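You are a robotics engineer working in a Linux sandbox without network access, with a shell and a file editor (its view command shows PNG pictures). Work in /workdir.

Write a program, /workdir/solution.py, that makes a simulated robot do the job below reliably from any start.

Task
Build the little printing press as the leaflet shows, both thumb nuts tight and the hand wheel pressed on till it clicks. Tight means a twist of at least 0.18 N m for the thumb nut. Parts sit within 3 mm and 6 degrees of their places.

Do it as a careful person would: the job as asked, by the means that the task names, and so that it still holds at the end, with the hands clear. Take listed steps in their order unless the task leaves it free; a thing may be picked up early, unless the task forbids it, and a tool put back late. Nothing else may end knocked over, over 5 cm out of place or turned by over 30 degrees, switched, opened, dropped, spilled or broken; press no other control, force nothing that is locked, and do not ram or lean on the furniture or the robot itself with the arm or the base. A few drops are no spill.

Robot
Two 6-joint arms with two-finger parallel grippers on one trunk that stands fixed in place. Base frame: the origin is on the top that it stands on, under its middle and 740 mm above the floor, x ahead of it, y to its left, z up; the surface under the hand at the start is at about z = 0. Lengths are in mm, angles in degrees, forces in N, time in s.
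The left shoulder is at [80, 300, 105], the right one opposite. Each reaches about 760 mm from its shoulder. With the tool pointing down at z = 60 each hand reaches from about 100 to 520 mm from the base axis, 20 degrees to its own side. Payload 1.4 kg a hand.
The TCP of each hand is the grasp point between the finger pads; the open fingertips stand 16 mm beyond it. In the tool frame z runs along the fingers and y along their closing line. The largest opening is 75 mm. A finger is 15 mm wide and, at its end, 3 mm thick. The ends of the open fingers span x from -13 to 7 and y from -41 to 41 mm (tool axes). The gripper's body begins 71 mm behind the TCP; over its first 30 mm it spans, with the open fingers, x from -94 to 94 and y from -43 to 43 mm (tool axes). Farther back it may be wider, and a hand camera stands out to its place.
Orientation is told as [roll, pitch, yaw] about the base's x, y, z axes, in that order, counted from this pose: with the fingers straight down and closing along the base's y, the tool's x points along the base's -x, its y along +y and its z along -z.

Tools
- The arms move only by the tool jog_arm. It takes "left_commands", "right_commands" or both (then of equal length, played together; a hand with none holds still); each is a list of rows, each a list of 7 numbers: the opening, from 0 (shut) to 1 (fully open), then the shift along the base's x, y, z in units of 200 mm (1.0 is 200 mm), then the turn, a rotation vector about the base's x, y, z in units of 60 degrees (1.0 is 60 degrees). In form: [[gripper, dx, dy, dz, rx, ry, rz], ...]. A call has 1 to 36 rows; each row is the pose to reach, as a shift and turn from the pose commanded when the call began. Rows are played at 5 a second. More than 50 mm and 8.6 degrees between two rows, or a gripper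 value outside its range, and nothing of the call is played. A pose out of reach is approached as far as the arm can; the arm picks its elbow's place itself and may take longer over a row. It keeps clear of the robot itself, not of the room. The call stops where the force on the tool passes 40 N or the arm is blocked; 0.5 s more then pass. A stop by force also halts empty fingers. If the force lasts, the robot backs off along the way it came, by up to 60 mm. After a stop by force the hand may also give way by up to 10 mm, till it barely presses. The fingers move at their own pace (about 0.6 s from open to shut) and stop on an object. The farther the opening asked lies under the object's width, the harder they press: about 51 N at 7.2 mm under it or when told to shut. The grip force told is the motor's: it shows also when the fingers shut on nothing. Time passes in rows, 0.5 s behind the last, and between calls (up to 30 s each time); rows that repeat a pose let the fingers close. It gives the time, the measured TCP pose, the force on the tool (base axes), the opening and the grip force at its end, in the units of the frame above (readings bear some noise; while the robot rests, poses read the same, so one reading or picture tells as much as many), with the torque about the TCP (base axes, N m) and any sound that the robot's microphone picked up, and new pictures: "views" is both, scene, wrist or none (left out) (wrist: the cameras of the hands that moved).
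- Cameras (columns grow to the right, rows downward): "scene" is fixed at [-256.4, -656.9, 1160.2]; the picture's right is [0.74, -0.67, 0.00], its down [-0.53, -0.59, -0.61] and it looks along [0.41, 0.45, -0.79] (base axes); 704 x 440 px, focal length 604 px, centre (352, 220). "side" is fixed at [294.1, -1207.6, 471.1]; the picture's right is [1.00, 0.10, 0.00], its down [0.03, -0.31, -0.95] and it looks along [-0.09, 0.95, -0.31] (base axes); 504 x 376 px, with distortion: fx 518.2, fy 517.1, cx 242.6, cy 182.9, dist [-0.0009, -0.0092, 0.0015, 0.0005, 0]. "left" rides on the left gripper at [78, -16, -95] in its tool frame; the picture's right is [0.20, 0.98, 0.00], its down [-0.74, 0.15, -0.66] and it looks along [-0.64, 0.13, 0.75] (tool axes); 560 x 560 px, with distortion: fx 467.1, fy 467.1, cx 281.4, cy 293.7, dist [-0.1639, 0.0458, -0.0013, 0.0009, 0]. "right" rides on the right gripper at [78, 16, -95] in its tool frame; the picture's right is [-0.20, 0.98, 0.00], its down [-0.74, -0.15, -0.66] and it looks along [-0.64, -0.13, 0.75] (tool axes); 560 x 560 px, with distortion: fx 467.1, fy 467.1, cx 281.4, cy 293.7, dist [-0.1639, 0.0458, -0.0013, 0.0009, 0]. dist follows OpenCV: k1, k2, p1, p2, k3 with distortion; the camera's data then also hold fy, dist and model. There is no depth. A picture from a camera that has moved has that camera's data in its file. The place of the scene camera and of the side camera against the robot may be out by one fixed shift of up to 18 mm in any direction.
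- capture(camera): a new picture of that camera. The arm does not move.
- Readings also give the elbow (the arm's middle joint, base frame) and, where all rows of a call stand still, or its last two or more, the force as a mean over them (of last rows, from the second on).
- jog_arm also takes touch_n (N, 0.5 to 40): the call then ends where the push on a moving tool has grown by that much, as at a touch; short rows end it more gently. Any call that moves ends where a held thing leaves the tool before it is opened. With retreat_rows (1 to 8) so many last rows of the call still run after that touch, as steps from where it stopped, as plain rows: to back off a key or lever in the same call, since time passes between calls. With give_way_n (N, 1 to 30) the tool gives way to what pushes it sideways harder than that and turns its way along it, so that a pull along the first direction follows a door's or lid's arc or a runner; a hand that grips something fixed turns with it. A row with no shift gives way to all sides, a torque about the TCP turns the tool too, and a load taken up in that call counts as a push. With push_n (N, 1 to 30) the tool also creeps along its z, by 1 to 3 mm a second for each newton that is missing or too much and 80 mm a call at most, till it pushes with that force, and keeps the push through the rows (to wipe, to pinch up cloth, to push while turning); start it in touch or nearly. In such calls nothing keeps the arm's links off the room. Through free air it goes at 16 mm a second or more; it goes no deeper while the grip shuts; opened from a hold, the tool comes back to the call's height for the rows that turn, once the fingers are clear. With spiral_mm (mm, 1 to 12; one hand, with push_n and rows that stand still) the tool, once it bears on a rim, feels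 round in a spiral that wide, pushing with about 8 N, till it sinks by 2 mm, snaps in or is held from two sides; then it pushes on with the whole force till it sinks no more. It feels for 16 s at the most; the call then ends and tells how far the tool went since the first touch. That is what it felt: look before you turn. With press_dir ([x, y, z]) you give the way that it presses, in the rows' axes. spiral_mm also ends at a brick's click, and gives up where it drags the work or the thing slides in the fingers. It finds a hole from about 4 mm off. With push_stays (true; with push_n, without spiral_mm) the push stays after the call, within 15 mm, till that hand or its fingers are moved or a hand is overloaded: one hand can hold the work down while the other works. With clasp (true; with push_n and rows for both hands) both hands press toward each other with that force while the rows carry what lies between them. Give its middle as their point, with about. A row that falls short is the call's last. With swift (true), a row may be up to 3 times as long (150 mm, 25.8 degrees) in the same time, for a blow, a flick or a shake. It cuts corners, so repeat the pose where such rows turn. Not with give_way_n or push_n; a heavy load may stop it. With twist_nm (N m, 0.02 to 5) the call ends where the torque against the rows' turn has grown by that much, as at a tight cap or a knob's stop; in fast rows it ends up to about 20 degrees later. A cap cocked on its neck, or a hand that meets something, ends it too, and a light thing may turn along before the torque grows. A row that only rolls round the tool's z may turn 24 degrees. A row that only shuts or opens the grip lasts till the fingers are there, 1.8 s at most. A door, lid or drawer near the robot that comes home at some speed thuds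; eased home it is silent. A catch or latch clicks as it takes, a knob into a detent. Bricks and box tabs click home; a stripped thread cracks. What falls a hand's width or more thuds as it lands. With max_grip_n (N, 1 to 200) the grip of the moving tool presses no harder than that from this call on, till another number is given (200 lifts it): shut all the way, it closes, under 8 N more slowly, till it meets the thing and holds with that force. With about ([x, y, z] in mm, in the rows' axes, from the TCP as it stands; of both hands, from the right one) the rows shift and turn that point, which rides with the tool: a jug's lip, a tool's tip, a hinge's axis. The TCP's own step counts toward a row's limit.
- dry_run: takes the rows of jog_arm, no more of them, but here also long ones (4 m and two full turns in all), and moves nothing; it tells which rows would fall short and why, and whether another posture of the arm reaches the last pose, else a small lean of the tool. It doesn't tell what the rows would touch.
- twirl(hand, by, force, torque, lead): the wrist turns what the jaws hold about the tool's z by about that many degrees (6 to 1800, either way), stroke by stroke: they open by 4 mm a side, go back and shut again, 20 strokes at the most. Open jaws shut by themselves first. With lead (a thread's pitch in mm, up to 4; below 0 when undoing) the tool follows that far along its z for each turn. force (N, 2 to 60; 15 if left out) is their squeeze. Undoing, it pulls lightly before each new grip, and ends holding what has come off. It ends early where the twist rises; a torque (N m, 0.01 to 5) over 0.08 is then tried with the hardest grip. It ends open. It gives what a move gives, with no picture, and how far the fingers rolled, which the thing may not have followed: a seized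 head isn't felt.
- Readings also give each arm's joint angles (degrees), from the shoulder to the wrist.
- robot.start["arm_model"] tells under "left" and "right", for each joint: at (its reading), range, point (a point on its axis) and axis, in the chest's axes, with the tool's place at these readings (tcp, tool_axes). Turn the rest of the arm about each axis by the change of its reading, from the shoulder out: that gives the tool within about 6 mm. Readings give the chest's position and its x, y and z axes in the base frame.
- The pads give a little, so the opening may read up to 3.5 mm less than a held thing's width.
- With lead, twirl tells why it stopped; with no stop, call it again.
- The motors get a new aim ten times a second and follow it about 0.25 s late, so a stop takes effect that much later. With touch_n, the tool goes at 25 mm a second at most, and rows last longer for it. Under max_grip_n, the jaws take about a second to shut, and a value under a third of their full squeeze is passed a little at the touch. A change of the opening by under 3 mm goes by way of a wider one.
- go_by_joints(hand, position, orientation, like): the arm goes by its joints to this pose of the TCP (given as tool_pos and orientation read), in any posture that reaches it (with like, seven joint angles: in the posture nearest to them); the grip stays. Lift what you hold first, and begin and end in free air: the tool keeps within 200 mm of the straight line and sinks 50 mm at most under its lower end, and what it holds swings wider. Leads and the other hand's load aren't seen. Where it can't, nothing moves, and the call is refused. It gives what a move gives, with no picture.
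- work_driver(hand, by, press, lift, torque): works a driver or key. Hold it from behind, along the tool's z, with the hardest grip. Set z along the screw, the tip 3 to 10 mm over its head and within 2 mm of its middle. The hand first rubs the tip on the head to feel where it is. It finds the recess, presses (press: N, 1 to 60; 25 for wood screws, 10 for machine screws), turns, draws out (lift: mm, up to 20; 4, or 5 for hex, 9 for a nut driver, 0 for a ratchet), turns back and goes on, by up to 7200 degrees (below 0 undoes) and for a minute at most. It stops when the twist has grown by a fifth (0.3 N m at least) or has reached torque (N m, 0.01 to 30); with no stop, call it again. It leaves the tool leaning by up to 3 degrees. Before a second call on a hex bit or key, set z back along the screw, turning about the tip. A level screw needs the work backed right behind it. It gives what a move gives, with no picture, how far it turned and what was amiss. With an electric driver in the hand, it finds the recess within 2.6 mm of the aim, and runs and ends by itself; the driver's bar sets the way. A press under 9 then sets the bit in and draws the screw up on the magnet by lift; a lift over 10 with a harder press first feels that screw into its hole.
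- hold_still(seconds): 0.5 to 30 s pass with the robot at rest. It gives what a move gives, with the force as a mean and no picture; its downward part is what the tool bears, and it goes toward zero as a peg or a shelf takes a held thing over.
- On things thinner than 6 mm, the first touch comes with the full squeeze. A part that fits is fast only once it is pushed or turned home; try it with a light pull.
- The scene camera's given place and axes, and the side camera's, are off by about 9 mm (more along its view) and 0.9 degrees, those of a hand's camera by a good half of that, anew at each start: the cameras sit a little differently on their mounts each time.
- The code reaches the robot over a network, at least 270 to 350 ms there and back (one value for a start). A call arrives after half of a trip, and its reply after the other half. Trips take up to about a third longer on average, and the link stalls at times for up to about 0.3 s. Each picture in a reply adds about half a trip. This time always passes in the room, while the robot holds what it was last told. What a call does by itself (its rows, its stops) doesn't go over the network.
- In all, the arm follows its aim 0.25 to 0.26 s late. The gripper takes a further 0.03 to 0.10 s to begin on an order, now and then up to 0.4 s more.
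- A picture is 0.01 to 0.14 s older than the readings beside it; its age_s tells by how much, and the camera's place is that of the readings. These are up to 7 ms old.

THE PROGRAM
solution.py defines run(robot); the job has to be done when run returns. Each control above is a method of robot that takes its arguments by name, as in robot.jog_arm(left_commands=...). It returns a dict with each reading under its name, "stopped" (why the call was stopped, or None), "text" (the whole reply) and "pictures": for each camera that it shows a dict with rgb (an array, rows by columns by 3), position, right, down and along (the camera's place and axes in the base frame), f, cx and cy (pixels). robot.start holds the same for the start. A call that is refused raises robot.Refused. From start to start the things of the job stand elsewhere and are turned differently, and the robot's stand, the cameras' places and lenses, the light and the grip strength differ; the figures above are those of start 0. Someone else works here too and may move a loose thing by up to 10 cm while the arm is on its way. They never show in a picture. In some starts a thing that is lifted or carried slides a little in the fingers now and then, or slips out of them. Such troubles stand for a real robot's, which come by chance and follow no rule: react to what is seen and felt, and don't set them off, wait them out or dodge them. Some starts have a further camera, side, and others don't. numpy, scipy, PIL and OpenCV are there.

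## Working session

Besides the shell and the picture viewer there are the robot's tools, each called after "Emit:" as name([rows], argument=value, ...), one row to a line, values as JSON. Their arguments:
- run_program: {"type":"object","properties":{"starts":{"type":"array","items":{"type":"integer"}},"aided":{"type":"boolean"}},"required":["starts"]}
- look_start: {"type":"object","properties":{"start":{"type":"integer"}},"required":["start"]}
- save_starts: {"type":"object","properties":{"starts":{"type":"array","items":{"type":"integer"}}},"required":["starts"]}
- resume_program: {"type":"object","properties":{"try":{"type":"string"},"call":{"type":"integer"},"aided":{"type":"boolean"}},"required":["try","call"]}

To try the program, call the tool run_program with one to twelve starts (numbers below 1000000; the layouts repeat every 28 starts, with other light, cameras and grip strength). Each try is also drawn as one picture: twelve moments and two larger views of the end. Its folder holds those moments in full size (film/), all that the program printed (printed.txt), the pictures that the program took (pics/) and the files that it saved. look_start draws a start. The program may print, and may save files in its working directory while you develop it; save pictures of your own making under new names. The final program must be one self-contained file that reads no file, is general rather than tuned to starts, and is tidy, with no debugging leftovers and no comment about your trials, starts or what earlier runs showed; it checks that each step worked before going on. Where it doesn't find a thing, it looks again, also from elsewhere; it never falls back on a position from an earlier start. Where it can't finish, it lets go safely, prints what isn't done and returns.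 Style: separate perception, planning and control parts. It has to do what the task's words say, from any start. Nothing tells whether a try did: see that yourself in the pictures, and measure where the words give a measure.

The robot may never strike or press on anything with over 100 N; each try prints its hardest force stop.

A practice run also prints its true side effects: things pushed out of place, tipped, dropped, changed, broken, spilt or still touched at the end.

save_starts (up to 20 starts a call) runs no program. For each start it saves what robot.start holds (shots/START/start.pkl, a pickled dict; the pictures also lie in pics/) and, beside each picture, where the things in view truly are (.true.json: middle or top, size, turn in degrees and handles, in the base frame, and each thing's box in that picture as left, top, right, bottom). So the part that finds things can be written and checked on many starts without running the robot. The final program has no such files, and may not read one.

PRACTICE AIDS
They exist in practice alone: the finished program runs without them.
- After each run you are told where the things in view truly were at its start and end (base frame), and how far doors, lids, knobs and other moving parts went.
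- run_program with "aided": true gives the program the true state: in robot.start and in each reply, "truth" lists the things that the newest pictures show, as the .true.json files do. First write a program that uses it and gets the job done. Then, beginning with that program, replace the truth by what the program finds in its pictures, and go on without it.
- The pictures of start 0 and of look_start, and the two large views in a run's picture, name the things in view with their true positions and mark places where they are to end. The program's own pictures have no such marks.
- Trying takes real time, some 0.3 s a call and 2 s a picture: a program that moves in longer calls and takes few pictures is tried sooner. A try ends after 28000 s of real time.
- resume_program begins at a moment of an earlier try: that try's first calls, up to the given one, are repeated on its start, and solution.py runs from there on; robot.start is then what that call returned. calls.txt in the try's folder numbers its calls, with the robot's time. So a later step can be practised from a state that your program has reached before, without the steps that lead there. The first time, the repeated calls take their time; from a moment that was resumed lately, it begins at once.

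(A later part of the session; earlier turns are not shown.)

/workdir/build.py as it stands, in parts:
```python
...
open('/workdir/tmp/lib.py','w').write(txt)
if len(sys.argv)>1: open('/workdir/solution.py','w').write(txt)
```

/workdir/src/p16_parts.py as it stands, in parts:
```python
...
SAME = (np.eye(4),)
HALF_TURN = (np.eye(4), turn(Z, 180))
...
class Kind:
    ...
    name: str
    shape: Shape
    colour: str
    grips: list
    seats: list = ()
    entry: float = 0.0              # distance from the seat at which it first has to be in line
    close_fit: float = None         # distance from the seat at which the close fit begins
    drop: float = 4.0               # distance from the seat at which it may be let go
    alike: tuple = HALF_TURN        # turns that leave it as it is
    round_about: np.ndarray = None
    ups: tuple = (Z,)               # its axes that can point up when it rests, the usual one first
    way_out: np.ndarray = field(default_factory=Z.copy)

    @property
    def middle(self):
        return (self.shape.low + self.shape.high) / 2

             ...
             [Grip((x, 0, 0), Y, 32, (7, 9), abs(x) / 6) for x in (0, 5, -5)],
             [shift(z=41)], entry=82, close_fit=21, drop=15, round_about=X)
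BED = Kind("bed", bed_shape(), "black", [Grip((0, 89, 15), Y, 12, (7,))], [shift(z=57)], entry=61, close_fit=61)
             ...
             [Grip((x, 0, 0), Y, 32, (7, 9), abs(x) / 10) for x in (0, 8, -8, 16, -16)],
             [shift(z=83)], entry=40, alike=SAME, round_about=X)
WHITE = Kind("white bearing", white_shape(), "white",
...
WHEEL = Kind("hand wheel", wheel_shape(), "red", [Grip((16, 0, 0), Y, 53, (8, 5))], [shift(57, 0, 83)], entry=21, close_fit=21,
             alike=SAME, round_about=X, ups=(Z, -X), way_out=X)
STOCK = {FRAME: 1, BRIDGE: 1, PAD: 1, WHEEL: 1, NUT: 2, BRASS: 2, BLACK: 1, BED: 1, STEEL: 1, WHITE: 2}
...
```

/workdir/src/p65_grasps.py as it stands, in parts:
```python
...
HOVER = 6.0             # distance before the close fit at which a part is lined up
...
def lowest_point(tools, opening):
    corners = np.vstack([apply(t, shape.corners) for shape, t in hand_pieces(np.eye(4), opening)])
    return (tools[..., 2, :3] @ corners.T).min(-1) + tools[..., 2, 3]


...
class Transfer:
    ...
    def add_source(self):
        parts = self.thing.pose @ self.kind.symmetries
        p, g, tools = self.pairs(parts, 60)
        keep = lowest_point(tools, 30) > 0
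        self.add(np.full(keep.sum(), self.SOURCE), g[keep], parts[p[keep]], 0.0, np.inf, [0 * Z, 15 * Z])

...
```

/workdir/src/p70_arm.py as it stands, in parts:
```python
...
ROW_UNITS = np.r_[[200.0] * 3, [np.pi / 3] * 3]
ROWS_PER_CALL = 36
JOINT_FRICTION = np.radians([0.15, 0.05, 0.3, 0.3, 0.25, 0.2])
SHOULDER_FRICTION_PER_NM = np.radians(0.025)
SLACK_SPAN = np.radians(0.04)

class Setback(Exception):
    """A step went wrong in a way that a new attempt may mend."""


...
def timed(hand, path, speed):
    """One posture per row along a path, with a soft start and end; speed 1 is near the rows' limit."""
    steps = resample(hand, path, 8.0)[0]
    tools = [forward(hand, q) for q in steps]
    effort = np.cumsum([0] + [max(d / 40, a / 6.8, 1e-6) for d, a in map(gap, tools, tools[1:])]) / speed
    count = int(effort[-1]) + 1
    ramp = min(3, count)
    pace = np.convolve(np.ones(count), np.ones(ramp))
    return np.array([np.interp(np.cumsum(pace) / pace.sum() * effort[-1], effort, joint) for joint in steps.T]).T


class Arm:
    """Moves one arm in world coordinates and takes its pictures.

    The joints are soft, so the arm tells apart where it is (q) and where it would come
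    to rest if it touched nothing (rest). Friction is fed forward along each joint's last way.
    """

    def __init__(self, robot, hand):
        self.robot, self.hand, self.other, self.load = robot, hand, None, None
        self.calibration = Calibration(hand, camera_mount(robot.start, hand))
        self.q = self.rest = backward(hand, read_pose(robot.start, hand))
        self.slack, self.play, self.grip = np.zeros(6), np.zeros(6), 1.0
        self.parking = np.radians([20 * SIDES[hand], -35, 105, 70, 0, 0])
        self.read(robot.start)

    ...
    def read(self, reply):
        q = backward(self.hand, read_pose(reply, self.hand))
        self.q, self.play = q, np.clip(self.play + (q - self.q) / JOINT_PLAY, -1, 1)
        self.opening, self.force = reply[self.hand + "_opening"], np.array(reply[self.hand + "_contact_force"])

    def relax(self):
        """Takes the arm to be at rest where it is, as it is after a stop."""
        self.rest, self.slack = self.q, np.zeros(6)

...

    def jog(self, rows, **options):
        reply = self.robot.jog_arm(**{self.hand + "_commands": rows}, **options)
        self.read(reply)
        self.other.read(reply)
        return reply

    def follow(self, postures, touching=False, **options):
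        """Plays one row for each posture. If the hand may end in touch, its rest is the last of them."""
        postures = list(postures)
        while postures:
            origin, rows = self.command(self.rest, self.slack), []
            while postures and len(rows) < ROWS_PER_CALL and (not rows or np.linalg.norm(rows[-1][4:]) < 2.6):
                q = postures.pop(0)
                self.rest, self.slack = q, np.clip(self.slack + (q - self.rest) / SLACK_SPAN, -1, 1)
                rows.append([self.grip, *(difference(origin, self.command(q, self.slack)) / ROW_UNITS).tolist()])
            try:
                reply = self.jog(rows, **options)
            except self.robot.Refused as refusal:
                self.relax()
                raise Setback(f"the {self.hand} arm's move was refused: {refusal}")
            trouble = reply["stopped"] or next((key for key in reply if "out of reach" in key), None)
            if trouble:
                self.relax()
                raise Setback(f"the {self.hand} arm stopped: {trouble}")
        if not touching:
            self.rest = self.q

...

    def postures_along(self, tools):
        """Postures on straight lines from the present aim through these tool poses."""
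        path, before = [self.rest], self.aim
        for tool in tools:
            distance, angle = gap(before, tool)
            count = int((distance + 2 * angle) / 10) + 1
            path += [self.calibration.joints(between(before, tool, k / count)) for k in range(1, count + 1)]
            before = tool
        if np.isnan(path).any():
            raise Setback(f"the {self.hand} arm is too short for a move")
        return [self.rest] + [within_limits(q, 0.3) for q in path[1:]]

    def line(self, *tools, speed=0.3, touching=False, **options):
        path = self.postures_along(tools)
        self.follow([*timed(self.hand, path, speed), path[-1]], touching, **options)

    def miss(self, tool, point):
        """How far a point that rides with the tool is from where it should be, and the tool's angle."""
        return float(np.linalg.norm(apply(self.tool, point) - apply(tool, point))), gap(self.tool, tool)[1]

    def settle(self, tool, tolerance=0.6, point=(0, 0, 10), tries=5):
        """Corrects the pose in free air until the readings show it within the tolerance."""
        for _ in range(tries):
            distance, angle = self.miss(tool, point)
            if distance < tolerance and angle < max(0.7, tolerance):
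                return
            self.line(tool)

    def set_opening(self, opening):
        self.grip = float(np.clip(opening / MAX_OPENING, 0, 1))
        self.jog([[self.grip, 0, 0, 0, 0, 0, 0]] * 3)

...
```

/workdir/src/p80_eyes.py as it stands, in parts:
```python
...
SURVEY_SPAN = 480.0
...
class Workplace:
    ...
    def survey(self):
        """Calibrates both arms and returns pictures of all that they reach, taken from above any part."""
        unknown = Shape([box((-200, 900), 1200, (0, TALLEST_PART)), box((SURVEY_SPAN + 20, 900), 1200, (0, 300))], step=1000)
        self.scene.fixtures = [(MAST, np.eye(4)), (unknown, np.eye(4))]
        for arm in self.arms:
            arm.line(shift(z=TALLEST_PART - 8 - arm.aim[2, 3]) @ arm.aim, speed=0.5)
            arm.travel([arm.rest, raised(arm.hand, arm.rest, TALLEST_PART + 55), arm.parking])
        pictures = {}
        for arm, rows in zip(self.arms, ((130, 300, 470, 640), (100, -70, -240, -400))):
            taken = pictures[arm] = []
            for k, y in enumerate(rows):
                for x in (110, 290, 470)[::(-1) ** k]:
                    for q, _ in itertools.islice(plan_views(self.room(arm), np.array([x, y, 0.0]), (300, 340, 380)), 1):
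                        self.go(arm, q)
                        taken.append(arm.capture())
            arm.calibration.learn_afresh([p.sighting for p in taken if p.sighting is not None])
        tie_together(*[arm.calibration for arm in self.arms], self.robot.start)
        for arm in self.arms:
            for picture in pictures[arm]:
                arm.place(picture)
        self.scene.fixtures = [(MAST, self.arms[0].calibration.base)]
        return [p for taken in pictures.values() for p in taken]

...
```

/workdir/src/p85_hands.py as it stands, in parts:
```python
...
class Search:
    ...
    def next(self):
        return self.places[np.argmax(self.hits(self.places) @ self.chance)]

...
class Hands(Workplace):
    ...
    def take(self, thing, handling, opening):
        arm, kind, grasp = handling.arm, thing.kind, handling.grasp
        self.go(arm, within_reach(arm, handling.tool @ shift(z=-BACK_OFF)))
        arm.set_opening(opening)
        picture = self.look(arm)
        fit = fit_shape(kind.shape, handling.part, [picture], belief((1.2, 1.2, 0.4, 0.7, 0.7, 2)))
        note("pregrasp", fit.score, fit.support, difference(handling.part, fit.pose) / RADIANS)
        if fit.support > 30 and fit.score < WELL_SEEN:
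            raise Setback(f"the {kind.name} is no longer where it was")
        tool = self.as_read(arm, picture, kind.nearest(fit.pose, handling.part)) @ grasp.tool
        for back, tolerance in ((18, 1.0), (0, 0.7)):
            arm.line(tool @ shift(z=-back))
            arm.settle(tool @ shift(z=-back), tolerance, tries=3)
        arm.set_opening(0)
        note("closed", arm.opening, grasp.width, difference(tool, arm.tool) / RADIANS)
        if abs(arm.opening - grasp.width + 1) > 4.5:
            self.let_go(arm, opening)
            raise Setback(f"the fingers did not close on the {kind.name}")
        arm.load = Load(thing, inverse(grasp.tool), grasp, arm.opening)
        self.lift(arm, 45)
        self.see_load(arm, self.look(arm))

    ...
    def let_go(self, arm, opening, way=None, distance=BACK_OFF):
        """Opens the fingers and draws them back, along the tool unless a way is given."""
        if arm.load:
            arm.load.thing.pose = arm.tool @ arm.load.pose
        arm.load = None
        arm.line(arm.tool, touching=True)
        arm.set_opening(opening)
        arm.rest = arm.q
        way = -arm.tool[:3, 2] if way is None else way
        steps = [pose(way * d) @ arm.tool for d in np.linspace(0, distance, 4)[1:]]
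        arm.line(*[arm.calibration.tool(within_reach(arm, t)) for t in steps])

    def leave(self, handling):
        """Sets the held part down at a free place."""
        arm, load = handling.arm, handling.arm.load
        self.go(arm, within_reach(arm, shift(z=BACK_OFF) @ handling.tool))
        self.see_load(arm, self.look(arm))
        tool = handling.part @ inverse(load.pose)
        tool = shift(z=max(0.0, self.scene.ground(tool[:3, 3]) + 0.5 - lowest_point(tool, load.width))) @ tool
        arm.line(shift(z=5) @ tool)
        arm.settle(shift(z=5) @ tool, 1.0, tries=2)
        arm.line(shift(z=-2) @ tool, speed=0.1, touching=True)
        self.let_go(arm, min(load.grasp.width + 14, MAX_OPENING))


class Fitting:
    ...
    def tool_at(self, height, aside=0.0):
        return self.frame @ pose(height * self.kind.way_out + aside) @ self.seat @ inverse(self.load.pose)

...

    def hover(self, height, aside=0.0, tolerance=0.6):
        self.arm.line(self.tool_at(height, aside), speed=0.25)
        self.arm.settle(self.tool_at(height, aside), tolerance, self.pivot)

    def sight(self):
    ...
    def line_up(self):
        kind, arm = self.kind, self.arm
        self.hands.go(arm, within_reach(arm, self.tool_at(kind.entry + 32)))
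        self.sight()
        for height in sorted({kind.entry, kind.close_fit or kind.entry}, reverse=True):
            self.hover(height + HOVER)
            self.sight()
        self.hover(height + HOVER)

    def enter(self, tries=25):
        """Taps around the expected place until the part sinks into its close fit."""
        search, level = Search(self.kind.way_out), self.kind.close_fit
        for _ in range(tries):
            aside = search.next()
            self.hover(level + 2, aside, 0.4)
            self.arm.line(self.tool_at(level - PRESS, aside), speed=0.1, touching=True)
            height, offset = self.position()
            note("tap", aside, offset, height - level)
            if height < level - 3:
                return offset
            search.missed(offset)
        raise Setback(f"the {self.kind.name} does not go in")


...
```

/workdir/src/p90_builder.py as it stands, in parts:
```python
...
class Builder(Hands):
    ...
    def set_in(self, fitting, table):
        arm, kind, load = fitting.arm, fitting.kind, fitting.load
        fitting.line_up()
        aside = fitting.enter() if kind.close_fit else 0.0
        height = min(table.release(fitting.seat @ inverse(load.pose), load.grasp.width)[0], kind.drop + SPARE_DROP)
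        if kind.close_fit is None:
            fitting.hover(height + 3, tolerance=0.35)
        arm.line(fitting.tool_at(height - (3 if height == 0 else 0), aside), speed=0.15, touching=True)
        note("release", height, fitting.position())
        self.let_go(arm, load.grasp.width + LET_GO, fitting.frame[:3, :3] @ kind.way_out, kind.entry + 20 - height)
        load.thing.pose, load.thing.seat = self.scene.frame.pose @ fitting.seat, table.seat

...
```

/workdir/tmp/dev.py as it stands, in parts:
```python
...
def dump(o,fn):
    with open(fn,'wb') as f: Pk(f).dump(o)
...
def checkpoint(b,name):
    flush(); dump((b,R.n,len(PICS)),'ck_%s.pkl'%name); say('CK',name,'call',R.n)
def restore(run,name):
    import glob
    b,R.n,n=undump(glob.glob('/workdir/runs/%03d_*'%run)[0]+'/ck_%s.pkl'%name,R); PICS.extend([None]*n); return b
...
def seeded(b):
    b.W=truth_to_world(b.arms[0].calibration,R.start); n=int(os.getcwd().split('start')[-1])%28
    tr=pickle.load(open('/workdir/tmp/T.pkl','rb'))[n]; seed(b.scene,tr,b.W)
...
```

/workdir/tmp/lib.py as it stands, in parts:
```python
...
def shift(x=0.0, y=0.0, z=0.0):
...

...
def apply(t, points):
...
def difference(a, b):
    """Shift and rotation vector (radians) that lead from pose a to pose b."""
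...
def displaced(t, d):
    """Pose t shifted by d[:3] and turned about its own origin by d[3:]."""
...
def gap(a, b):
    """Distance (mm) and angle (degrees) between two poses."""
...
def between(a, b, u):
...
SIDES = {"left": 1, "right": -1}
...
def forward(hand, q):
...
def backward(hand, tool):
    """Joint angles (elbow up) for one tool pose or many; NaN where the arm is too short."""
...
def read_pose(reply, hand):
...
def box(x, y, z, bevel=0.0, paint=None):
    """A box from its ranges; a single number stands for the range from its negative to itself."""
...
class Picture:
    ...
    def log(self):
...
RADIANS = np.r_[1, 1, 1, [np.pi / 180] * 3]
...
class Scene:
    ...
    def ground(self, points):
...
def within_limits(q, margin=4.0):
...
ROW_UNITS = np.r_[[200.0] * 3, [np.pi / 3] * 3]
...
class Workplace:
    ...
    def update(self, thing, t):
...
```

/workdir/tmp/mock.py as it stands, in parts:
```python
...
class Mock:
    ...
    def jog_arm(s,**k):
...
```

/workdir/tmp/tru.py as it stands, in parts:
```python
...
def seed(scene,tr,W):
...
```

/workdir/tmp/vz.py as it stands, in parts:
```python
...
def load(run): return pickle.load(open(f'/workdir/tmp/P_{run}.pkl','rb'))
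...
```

View /workdir/tmp/a.png

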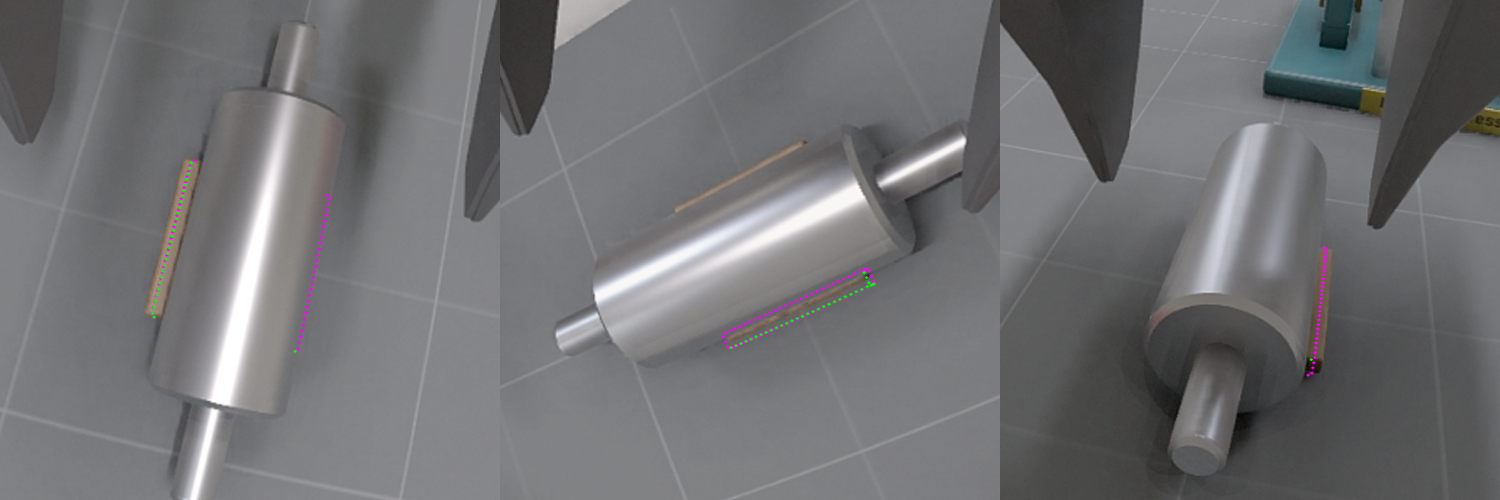

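```bash
cd /workdir/tmp && cat > s2.py <<'EOF'
from dev import *
import glob
def lg(run): return pickle.load(open(glob.glob('/workdir/runs/%03d_*'%run)[0]+'/log.pkl','rb'))
L=[e for e in lg(13) if e[0]<=43]+lg(17)
st=pickle.load(open('/workdir/shots/1/start.pkl','rb'))
for h in SIDES:
    t0=read_pose(st,h); print(h,t0[:3,3],st[h+'_orientation'])
    from scipy.optimize import least_squares
    def series(d):
        c=displaced(t0,d*RADIANS); out=[]
        for n,name,k,r in L:
            if h+'_commands' in k:
                rows=np.array(k[h+'_commands']); Q=[backward(h,c)]+[backward(h,displaced(c,x[1:]*ROW_UNITS)) for x in rows]; c=displaced(c,rows[-1,1:]*ROW_UNITS)
                out.append((n,len(rows),np.degrees(np.array(Q)),np.degrees(backward(h,read_pose(r,h)))))
        return out
    f=lambda d:np.nan_to_num(np.concatenate([Q[-1]-q for n,m,Q,q in series(d)]))
    d=least_squares(f,np.zeros(6),loss='soft_l1').x; print('offset',d)
    S=series(d)
    if h=='right':
        for n,m,Q,q in S:
            if n>=104: print(n,m,'step',(Q[-1]-Q[0]).round(1),'lag',(Q[-1]-q).round(2))
EOF
python3 s2.py | sed 's/  */ /g'
```

```text
left [395.5 296.8 103.9] [-0.2, 1.8, 0.1]
offset [-0.11 0.11 -0.1 0. -0.03 0. ]
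right [ 399. -296.9 116.6] [0.2, 1.8, -0.1]
offset [-0.56 0.11 0.02 0.04 0.07 0.06]
104 3 step [0. 0. 0. 0. 0. 0.] lag [ 0.32 0.48 -0.38 0.11 0.22 0.37]
106 4 step [-0.6 2.5 1. -2.9 0.1 0.5] lag [-0.02 0.14 0.31 -0.46 0.16 0.25]
107 2 step [ 0.1 -1.3 0.5 -0.7 0.1 -0.5] lag [ 0.05 -0.9 0.78 -0.58 0.17 -0. ]
108 2 step [-0. -0.3 0.5 -0.1 0. 0.5] lag [ 0.07 -0.38 0. 0.16 0.14 0.18]
109 4 step [-0.3 3.4 -1.4 -1.4 -0.6 -0.8] lag [-0.08 0.31 -0.03 -0.29 -0.23 -0.28]
110 2 step [-0.1 -0.3 1.1 -0.4 0.6 -0.1] lag [-0.14 0.04 0.22 -0.13 0.08 -0.14]
111 2 step [-0.1 0.3 -0.9 0.8 -0.7 0.5] lag [-0.12 0.28 -0.43 0.08 -0.38 -0.04]
112 2 step [ 0.1 -0.4 -0.1 -1. 0.3 -0.7] lag [-0.11 -0.19 0.09 -0.21 -0.07 -0.27]
113 3 step [0. 0. 0. 0. 0. 0.] lag [-0.07 -0.07 -0.27 0.05 -0. -0.32]
114 9 step [ -0.1 1.4 -12. 11.6 -0.1 -0. ] lag [ 0.03 0.14 0.01 0.01 -0.05 -0.08]
116 27 step [ 37.2 -20.1 8.3 9.9 -13.4 -27.5] lag [ 0.11 -0.65 0.3 -0.56 -0.18 -0.22]
118 6 step [-0.4 -3.8 11.9 -9.1 -0.1 0.5] lag [-0.13 -0.56 -0.03 -0.27 -0.01 -0.07]
119 2 step [ 0.3 0.7 -1. 0.9 0.7 -0.7] lag [ 0.09 -0.03 -0.3 -0.17 0.47 -0.23]
120 2 step [ 0. -0.7 0.9 -1.1 -0.1 0.7] lag [ 0.1 -0.63 0.5 -0.78 0.08 0.09]
121 2 step [-0.1 0.1 0.2 0. -0.7 -0.5] lag [-0.07 -0.54 0.31 -0.52 -0.34 -0.33]
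122 2 step [-0.2 -0. -0.8 0.9 -0. -0. ] lag [-0.14 -0.39 -0.6 0.12 -0.29 -0.21]
123 2 step [ 0.4 0.8 -0.3 0. 0.4 0.5] lag [ 0.02 0.01 -0.29 -0.15 -0. 0.3 ]
125 2 step [-0.4 -0.8 1. -0.9 -0.1 -0.4] lag [-0.16 -0.43 0.04 -0.34 -0.08 -0.09]
126 2 step [ 0.4 0.8 -0.9 1. -0.2 -0.1] lag [-0.03 0.23 -0.7 0.25 -0.25 -0.25]
127 2 step [-0.5 0.1 -0.1 -0.1 -0.2 -0.1] lag [-0.15 0.12 -0.23 -0.11 -0.22 0.12]
128 2 step [ 0.5 -0.7 1.1 -0.8 0.7 0.8] lag [ 0.16 -0.58 0.17 -0.33 0.25 0.21]
129 2 step [-0. -0.1 -0.8 0.9 -0.2 -0.7] lag [ 0.15 -0.29 -0.92 0.59 0.04 -0.08]
130 2 step [-0. 0.9 -0.5 0.3 -0.4 0.5] lag [ 0.13 0.43 -1.05 0.37 -0.08 0.22]
131 2 step [ 0. -0.7 1.8 -1.9 0.7 -0.5] lag [ 0.21 -0.13 -0.65 0.13 0.44 -0.12]
132 2 step [ 0.1 0.5 -0.9 1. 0. 0.4] lag [ 0.27 0.02 -0.25 -0.15 0.47 0.26]
133 2 step [ 0.1 -0.8 1.6 -1.5 0. 0.1] lag [ 0.18 -0.66 0.17 -0.5 0.13 0.01]
134 2 step [-0.4 -0.2 -0.8 0.9 -0.9 -0.7] lag [ 0.04 -0.43 -0.46 -0.05 -0.13 -0.02]
135 2 step [ 0.5 0.8 -0. -0.8 0.8 0.8] lag [ 0.21 0.32 -0.43 -0.15 0.03 0.33]
136 2 step [-0.4 0.1 0.2 1.1 -0.9 -0.3] lag [ 0.03 0.24 -0.42 0.02 -0.18 0.04]
137 4 step [ 0.4 -1.1 3. -3.3 0.8 -0.2] lag [ 0.14 -0.8 0.56 -0.94 0.11 -0.16]
138 15 step [ 0.1 0.6 16.5 -16.4 0.1 0.5] lag [ 0.05 0.72 0.37 -0.91 -0.14 0.11]
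139 2 step [ 0.2 -1.1 -0.8 0.9 0.5 0.1] lag [ 0.13 -0.44 -0.25 -0.21 -0. 0.2 ]
140 3 step [0. 0. 0. 0. 0. 0.] lag [ 0.2 -0.32 -0.34 0.15 0.09 0.23]
141 12 step [ -0.5 2.8 -25.9 23.8 -0.5 -0.6] lag [ 0.05 0.22 -0.07 0.1 -0.23 -0.04]
142 21 step [-97.5 -63.5 47. 5.9 7.3 8.5] lag [-0.21 -0.2 0.18 0.2 0.2 0.28]
```

```bash
cd /workdir && cp solution.py tmp/sol_build.py && cat > solution.py <<'EOF'
import sys; sys.path.insert(0,'/workdir/tmp')
from dev import *
def run(robot):
    cmd={h:read_pose(robot.start,h) for h in SIDES}; out=[]; meas=dict(cmd)
    def play(tag,P,**k):
        r=robot.jog_arm(**{h+'_commands':[[1,*(difference(cmd[h],t)/ROW_UNITS).tolist()] for t in P[h]] for h in P},**k)
        for h in P: cmd[h]=P[h][-1]; meas[h]=read_pose(r,h)
        out.append((tag,dict(cmd),dict(meas),r['stopped']))
        if r['stopped']: cmd.update(meas)
    T={'left':forward('left',np.radians([-10,-5,110,60,5,20])),'right':forward('right',np.radians([10,30,65,60,-7,-8]))}
    up={h:shift(z=40)@cmd[h] for h in SIDES}
    play('go',{h:[between(cmd[h],up[h],u) for u in (.3,.6,1)] for h in SIDES})
    play('go',{h:[between(cmd[h],T[h],u) for u in np.linspace(0,1,20)[1:]] for h in SIDES})
    rng=np.random.default_rng(0)
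    def away():
        d=np.r_[rng.normal(0,6,2),20,rng.normal(0,.02,3)]; play('away',{h:[between(cmd[h],displaced(T[h],d),u) for u in (.5,1)] for h in SIDES})
    def to(us): return {h:[between(cmd[h],T[h],u) for u in us] for h in SIDES}
    def dith(a,n):
        return {h:[forward(h,backward(h,T[h])+np.radians(a)*np.array([.5,.6,1,-1,.8,.8])*(-1)**k*(1-k/n)) for k in range(n+1)] for h in SIDES}
    for i in range(8):
        away(); play('fast',to([1,1]))
        away(); play('slow',to(np.linspace(0,1,13)[1:]))
        away(); play('ease',to(1-.6**np.arange(1,15)))
        away(); play('easehold',to(np.r_[1-.6**np.arange(1,15),[1]*8]))
        play('dither',dith(.8,8))
    for gain,n in ((1,1),(.5,1),(1,5)):
        for i in range(3):
            away(); play('m0',to(1-.6**np.arange(1,12)))
            for j in range(6):
                play('m%.1f_%d'%(gain,n),{h:[displaced(cmd[h],gain*difference(meas[h],T[h])*u) for u in np.linspace(0,1,n+1)[1:]] for h in SIDES})
    pickle.dump((T,out),open('log.pkl','wb'))
EOF
cat > tmp/s3.py <<'EOF'
from dev import *
import glob
T,out=pickle.load(open(glob.glob('/workdir/runs/%03d_*'%int(sys.argv[1]))[0]+'/log.pkl','rb'))
print([o[3] for o in out if o[3]])
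for h in SIDES:
    for tag in ('away','fast','slow','ease','easehold','dither'):
        E=np.array([difference(c[h],m[h])/RADIANS for t,c,m,_ in out if t==tag]); J=np.degrees([backward(h,m[h])-backward(h,c[h]) for t,c,m,_ in out if t==tag])
        print(h[0],tag,'mean',E.mean(0)[:3],'sd',E.std(0),'Jmean',J.mean(0),'Jsd',J.std(0))
    line=''
    for t,c,m,_ in out:
        if t=='m0': print(line); line=''
        if t[0]=='m': line+=' %.1f'%gap(m[h],T[h])[0]
    print(line)
EOF
```

```text
(no output)
```

Emit:
run_program(starts=[1], aided=true)

```text
start 1: the program ran to its end; ended at 285 s after 146 calls; force stops 0; side effects: none; picture: runs/018_start1/film.png
truly, at the start (base frame, mm): press frame middle [211.0, 137.0, 73.0], turned 179.0 degrees; brass lower bearing middle [334.0, 54.0, 18.0], turned 138.0 degrees; white upper bearing middle [224.0, -132.0, 26.0], turned -158.0 degrees; brass lower bearing middle [483.0, 34.0, 18.0], turned -68.0 degrees; white upper bearing middle [550.0, -228.0, 26.0], turned 146.0 degrees; steel roller middle [266.0, 316.0, 22.0], turned -179.0 degrees; black rubber roller middle [277.0, -94.0, 22.0], turned -179.0 degrees; press bed middle [355.0, 529.0, 23.0], turned -143.0 degrees; red felt pad middle [413.0, 374.0, 16.0], turned -89.0 degrees; teal top bridge middle [458.0, -215.0, 18.0], turned -89.0 degrees; thumb nut middle [401.0, 157.0, 14.0], turned -176.0 degrees; thumb nut middle [500.0, -13.0, 14.0], turned 94.0 degrees; red hand wheel middle [335.0, -264.0, 33.0], turned 1.0 degrees; grey work board middle [459.0, 121.0, 7.0], turned -89.0 degrees; yellow t-shirt middle [351.0, -539.0, 33.0]; leaflet middle [618.0, 125.0, 139.0], turned -89.0 degrees
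truly, at the end (base frame, mm): press frame middle [211.0, 137.0, 73.0], turned 179.0 degrees; brass lower bearing middle [334.0, 54.0, 18.0], turned 138.0 degrees; white upper bearing middle [224.0, -132.0, 26.0], turned -158.0 degrees; brass lower bearing middle [483.0, 34.0, 18.0], turned -68.0 degrees; white upper bearing middle [550.0, -228.0, 26.0], turned 146.0 degrees; steel roller middle [266.0, 316.0, 22.0], turned -179.0 degrees; black rubber roller middle [277.0, -94.0, 22.0], turned -179.0 degrees; press bed middle [355.0, 529.0, 23.0], turned -143.0 degrees; red felt pad middle [413.0, 374.0, 16.0], turned -89.0 degrees; teal top bridge middle [458.0, -215.0, 18.0], turned -89.0 degrees; thumb nut middle [401.0, 157.0, 14.0], turned -176.0 degrees; thumb nut middle [500.0, -13.0, 14.0], turned 94.0 degrees; red hand wheel middle [335.0, -264.0, 33.0], turned 1.0 degrees; grey work board middle [459.0, 121.0, 7.0], turned -89.0 degrees; leaflet middle [618.0, 125.0, 139.0], turned -89.0 degrees; yellow t-shirt middle [351.0, -539.0, 33.0]
```

```bash
cd /workdir/tmp && python3 s3.py 18 | sed 's/  */ /g'
```

```text
[]
l away mean [-0.67 -0.38 -1.69] sd [0.63 0.72 1.17 0.22 0.23 0.22] Jmean [-0.05 -0.02 0.39 -0.23 0.09 -0.01] Jsd [0.17 0.27 0.25 0.18 0.25 0.2 ]
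l fast mean [-0.01 0.24 1.32] sd [0.89 0.8 1.13 0.14 0.28 0.19] Jmean [ 0.07 -0.11 -0.19 0.21 0.06 0.14] Jsd [0.22 0.28 0.08 0.19 0.18 0.26]
l slow mean [-0.18 0.04 0.99] sd [0.18 0.68 0.8 0.19 0.17 0.14] Jmean [-0.06 -0.12 -0.11 0.14 -0.13 -0.12] Jsd [0.11 0.16 0.11 0.11 0.16 0.15]
l ease mean [-0.12 -0.1 1.21] sd [0.45 0.32 0.73 0.2 0.25 0.14] Jmean [ 0.07 -0.13 -0.15 0.17 0.16 0.03] Jsd [0.12 0.23 0.15 0.14 0.22 0.15]
l easehold mean [-0.16 0.11 1.1 ] sd [0.17 0.81 0.66 0.18 0.17 0.21] Jmean [ 0.02 -0.12 -0.13 0.16 -0.02 -0.07] Jsd [0.11 0.17 0.14 0.17 0.18 0.27]
l dither mean [-0.15 -0.08 -0.13] sd [0.52 0.3 0.34 0.08 0.11 0.11] Jmean [ 0.02 0.01 0.02 0.02 0.06 -0. ] Jsd [0.05 0.09 0.09 0.13 0.09 0.09]

 0.5 0.6 0.5 0.9 0.5 0.5 0.7
 0.7 1.3 1.1 0.2 2.0 0.8 1.4
 0.9 0.9 0.6 0.2 0.2 0.4 0.5
 1.9 1.6 1.4 0.3 0.7 0.7 0.6
 2.9 1.1 0.8 0.8 0.8 1.1 0.8
 1.4 1.0 0.9 0.6 0.6 0.7 0.8
 2.5 0.9 1.4 1.6 0.4 0.3 0.8
 2.2 0.9 0.7 0.6 0.9 1.1 1.2
 3.3 1.8 1.7 0.6 0.8 1.0 1.2
r away mean [ -0.22 -0.71 -13.03] sd [0.66 0.99 2.69 0.2 0.35 0.2 ] Jmean [-0.1 -1.08 4.74 -3.81 -0.07 -0.06] Jsd [0.14 0.43 0.45 0.31 0.22 0.23]
r fast mean [ -1.23 -0.25 -13.82] sd [0.56 1.57 2.75 0.16 0.41 0.19] Jmean [-0.05 -0.58 4.01 -3.25 -0.13 -0.01] Jsd [0.21 0.37 0.16 0.15 0.15 0.12]
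r slow mean [ -0.53 -0.3 -12.3 ] sd [0.65 1.26 2.24 0.23 0.33 0.23] Jmean [-0.09 -0.7 3.91 -3.32 -0.23 -0.16] Jsd [0.17 0.43 0.39 0.26 0.27 0.27]
r ease mean [ -0.59 -0.53 -12.72] sd [0.36 0.77 1.23 0.21 0.18 0.22] Jmean [-0.05 -0.48 3.61 -3.01 -0.03 -0.12] Jsd [0.12 0.19 0.23 0.19 0.27 0.18]
r easehold mean [ -0.52 -0.69 -12.31] sd [0.41 0.61 2.51 0.07 0.33 0.21] Jmean [-0.14 -0.62 3.77 -3.18 -0.23 -0.15] Jsd [0.06 0.36 0.36 0.31 0.12 0.22]
r dither mean [ -0.42 -0.49 -12.87] sd [0.44 0.48 0.86 0.08 0.08 0.08] Jmean [-0.08 -0.57 3.81 -3.24 -0.08 -0.05] Jsd [0.06 0.1 0.24 0.15 0.06 0.08]

 14.4 3.2 0.5 0.5 0.5 1.4 1.0
 13.5 3.3 3.8 1.9 1.1 1.5 1.4
 14.5 0.9 0.7 1.6 2.8 0.8 0.7
 8.9 7.3 3.1 1.2 0.6 0.8 3.6
 13.4 6.7 1.5 0.6 0.7 0.6 0.7
 14.7 8.4 1.7 1.4 1.0 1.3 1.3
 11.5 1.5 0.6 2.8 2.5 0.9 0.8
 15.8 1.0 0.3 0.4 3.5 1.6 1.9
 13.7 2.7 3.5 1.5 0.6 0.5 0.5
```

```bash
cd /workdir
python3 - <<'EOF'
p='/workdir/src/p70_arm.py'; s=open(p).read()
a=s.index('JOINT_FRICTION'); b=s.index('\n\nclass Setback'); s=s[:a]+s[b:]
s=s.replace('''    The joints are soft, so the arm tells apart where it is (q) and where it would come
    to rest if it touched nothing (rest). Friction is fed forward along each joint's last way.
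''','''    The joints are soft, so the arm tells apart where it is (q), where it is meant to be (rest)
    and what the motors were told (sent), which is rest with a bias against friction and load.
''')
s=s.replace('''        self.q = self.rest = backward(hand, read_pose(robot.start, hand))
        self.slack, self.play, self.grip = np.zeros(6), np.zeros(6), 1.0
''','''        self.q = self.rest = self.sent = backward(hand, read_pose(robot.start, hand))
        self.bias, self.play, self.grip = np.zeros(6), np.zeros(6), 1.0
''')
a=s.index('    def relax(self)'); b=s.index('    def jog(')
s=s[:a]+'''    def start_afresh(self):
        """After a stop the robot commands the pose that it measures."""
        self.rest = self.sent = self.q
        self.bias = np.zeros(6)

'''+s[b:]
a=s.index('    def follow('); b=s.index('    def postures_along')
s=s[:a]+'''    def follow(self, postures, **options):
        """Plays one row for each posture."""
        postures = list(postures)
        while postures:
            origin, rows = forward(self.hand, self.sent), []
            while postures and len(rows) < ROWS_PER_CALL and (not rows or np.linalg.norm(rows[-1][4:]) < 2.6):
                self.rest = postures.pop(0)
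                self.sent = within_limits(self.rest + self.bias, 0.2)
                rows.append([self.grip, *(difference(origin, forward(self.hand, self.sent)) / ROW_UNITS).tolist()])
            try:
                reply = self.jog(rows, **options)
            except self.robot.Refused as refusal:
                self.sent = backward(self.hand, origin)
                self.rest = self.sent - self.bias
                raise Setback(f"the {self.hand} arm's move was refused: {refusal}")
            trouble = reply["stopped"] or next((key for key in reply if "out of reach" in key), None)
            if trouble:
                self.start_afresh()
                raise Setback(f"the {self.hand} arm stopped: {trouble}")

    def travel(self, path, speed=1.0):
        if not self.load:
            self.rest, self.bias = self.sent, np.zeros(6)
        self.follow(timed(self.hand, [self.rest, *path[1:]], speed))

'''+s[b:]
s=s.replace('''    def line(self, *tools, speed=0.3, touching=False, **options):
        path = self.postures_along(tools)
        self.follow([*timed(self.hand, path, speed), path[-1]], touching, **options)
''','''    def line(self, *tools, speed=0.25, **options):
        self.follow(timed(self.hand, self.postures_along(tools), speed), **options)
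''')
a=s.index('    def settle('); b=s.index('    def set_opening')
s=s[:a]+'''    def settle(self, tolerance=0.8, point=(0, 0, 10), tries=4):
        """Corrects the pose in free air until the readings show a point of the tool within the tolerance."""
        for k in range(tries):
            distance = np.linalg.norm(apply(self.tool, point) - apply(self.aim, point))
            if distance < tolerance and gap(self.tool, self.aim)[1] < max(0.6, tolerance):
                return
            gain = 0.9 if distance > 2.5 else 0.6
            self.bias = np.clip(self.bias + gain * (self.rest - self.q), -MOST_BIAS, MOST_BIAS)
            self.follow([self.rest])

'''+s[b:]
a=s.index('    def miss('); b=s.index('    def settle('); s=s[:a]+s[b:]
s=s.replace("ROWS_PER_CALL = 36\n","ROWS_PER_CALL = 36\nMOST_BIAS = np.radians(3.5)\n")
s=s.replace('''    ramp = min(3, count)
    pace = np.convolve(np.ones(count), np.ones(ramp))
''','''    pace = np.convolve(np.ones(count), [0.5, 1, 1, 0.5, 0.15])
''')
open(p,'w').write(s)
p='/workdir/src/p85_hands.py'; s=open(p).read()
s=s.replace(", touching=True","")
s=s.replace('''        for back, tolerance in ((18, 1.0), (0, 0.7)):
            arm.line(tool @ shift(z=-back))
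            arm.settle(tool @ shift(z=-back), tolerance, tries=3)
''','''        for back, tolerance in ((18, 1.5), (0, 1.0)):
            arm.line(tool @ shift(z=-back))
            arm.settle(tolerance)
''')
s=s.replace("arm.settle(shift(z=5) @ tool, 1.0, tries=2)","arm.settle(1.5)")
s=s.replace('''        arm.rest = arm.q
        way =''','''        arm.rest, arm.bias = arm.sent, np.zeros(6)
        way =''')
s=s.replace('''    def hover(self, height, aside=0.0, tolerance=0.6):
        self.arm.line(self.tool_at(height, aside), speed=0.25)
        self.arm.settle(self.tool_at(height, aside), tolerance, self.pivot)
''','''    def hover(self, height, aside=0.0, tolerance=1.0):
        self.arm.line(self.tool_at(height, aside))
        self.arm.settle(tolerance, self.pivot)
''')
s=s.replace('''            self.sight()
        self.hover(height + HOVER)
''','''            self.sight()
''').replace("self.hover(level + 2, aside, 0.4)","self.hover(level + 3, aside, 0.8)")
open(p,'w').write(s)
p='/workdir/src/p90_builder.py'; s=open(p).read()
s=s.replace(", touching=True","").replace("tolerance=0.35","tolerance=0.5")
open(p,'w').write(s)
p='/workdir/src/p16_parts.py'; s=open(p).read()
s=s.replace('''    alike: tuple = HALF_TURN ''','''    floor: float = 1.5              # how far the fingertips stay above the ground, over any chocks
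    alike: tuple = HALF_TURN ''')
s=s.replace("drop=15, round_about=X","drop=15, floor=7, round_about=X").replace("entry=40, alike=SAME","entry=40, floor=7, alike=SAME").replace("alike=SAME, round_about=X, ups=(Z, -X)","floor=10, alike=SAME, round_about=X, ups=(Z, -X)")
open(p,'w').write(s)
p='/workdir/src/p65_grasps.py'; s=open(p).read()
s=s.replace("keep = lowest_point(tools, 30) > 0\n","keep = lowest_point(tools, 30) > self.scene.ground(self.thing.middle) + self.kind.floor\n")
open(p,'w').write(s)
EOF
python3 build.py; cp tmp/sol_build.py solution.py; python3 - <<'EOF'
s=open('/workdir/solution.py').read()
s=s.replace("b=restore(13,'survey'); b.__class__=Builder; seed(b.scene,pickle.load(open('/workdir/tmp/T.pkl','rb'))[1],b.W)","b=Builder(R); b.survey(); seeded(b); checkpoint(b,'survey')")
s=s.replace("        for a in b.arms: a.parking=np.radians([20 * SIDES[a.hand], -35, 105, 70, 0, 0])\n","")
open('/workdir/solution.py','w').write(s)
p='/workdir/src/p80_eyes.py'; s=open(p).read()
s=s.replace("box((SURVEY_SPAN + 20, 900), 1200, (0, 300))], step=1000)","box((SURVEY_SPAN + 20, 900), 1200, (0, 300)), box(900, (560, 900), (0, 900))], step=1000)")
open(p,'w').write(s)
EOF
python3 build.py; cd tmp; python3 t1.py 1 4 | cut -c1-250
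```

```text
 1 rL226  bra:l7/18/3 bra:l22/24/3 ste:l22/14/3 bed:l7/0/8 fel:l29/5/2 bla:r16/0/3 whi:l15/0/5 whi:r22/0/4 bri:rl0/0/8 thu:l15/0/5 thu:r22/0/4 han:r7/0/8 14s
 4 rL362  bra:l15/24/3 bra:l7/18/3 ste:l22/14/3 bed:l7/0/8 fel:l29/5/2 bla:l15/0/7 whi:l22/0/4 whi:l22/0/4 BRI:NONE thu:rl15/0/6 thu:l15/0/5 han:rl7/0/3 12s
```

Emit:
run_program(starts=[1], aided=true)

```text
start 1: the program ran to its end; ended at 960 s after 413 calls; force stops 0; side effects: none; picture: runs/019_start1/film.png
truly, at the start (base frame, mm): press frame middle [211.0, 137.0, 73.0], turned 179.0 degrees; brass lower bearing middle [334.0, 54.0, 18.0], turned 138.0 degrees; white upper bearing middle [224.0, -132.0, 26.0], turned -158.0 degrees; brass lower bearing middle [483.0, 34.0, 18.0], turned -68.0 degrees; white upper bearing middle [550.0, -228.0, 26.0], turned 146.0 degrees; steel roller middle [266.0, 316.0, 22.0], turned -179.0 degrees; black rubber roller middle [277.0, -94.0, 22.0], turned -179.0 degrees; press bed middle [355.0, 529.0, 23.0], turned -143.0 degrees; red felt pad middle [413.0, 374.0, 16.0], turned -89.0 degrees; teal top bridge middle [458.0, -215.0, 18.0], turned -89.0 degrees; thumb nut middle [401.0, 157.0, 14.0], turned -176.0 degrees; thumb nut middle [500.0, -13.0, 14.0], turned 94.0 degrees; red hand wheel middle [335.0, -264.0, 33.0], turned 1.0 degrees; grey work board middle [459.0, 121.0, 7.0], turned -89.0 degrees; yellow t-shirt middle [351.0, -539.0, 33.0]; leaflet middle [618.0, 125.0, 139.0], turned -89.0 degrees
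truly, at the end (base frame, mm): press frame middle [211.0, 137.0, 73.0], turned 179.0 degrees; brass lower bearing middle [257.0, 136.0, 42.0], turned -1.0 degrees; white upper bearing middle [257.0, 136.0, 103.0], turned 179.0 degrees; brass lower bearing middle [164.0, 138.0, 41.0], turned -1.0 degrees; white upper bearing middle [165.0, 138.0, 103.0], turned 179.0 degrees; steel roller middle [212.0, 137.0, 47.0], turned 89.0 degrees; black rubber roller middle [200.0, 137.0, 89.0], turned 89.0 degrees; press bed middle [211.0, 139.0, 74.0], turned 179.0 degrees; red felt pad middle [213.0, 136.0, 71.0], turned 180.0 degrees; teal top bridge middle [211.0, 138.0, 128.0], turned 179.0 degrees; thumb nut middle [401.0, 157.0, 14.0], turned -176.0 degrees; thumb nut middle [500.0, -13.0, 14.0], turned 94.0 degrees; red hand wheel middle [335.0, -264.0, 33.0], turned 1.0 degrees; grey work board middle [459.0, 121.0, 7.0], turned -89.0 degrees; leaflet middle [618.0, 125.0, 139.0], turned -89.0 degrees
```

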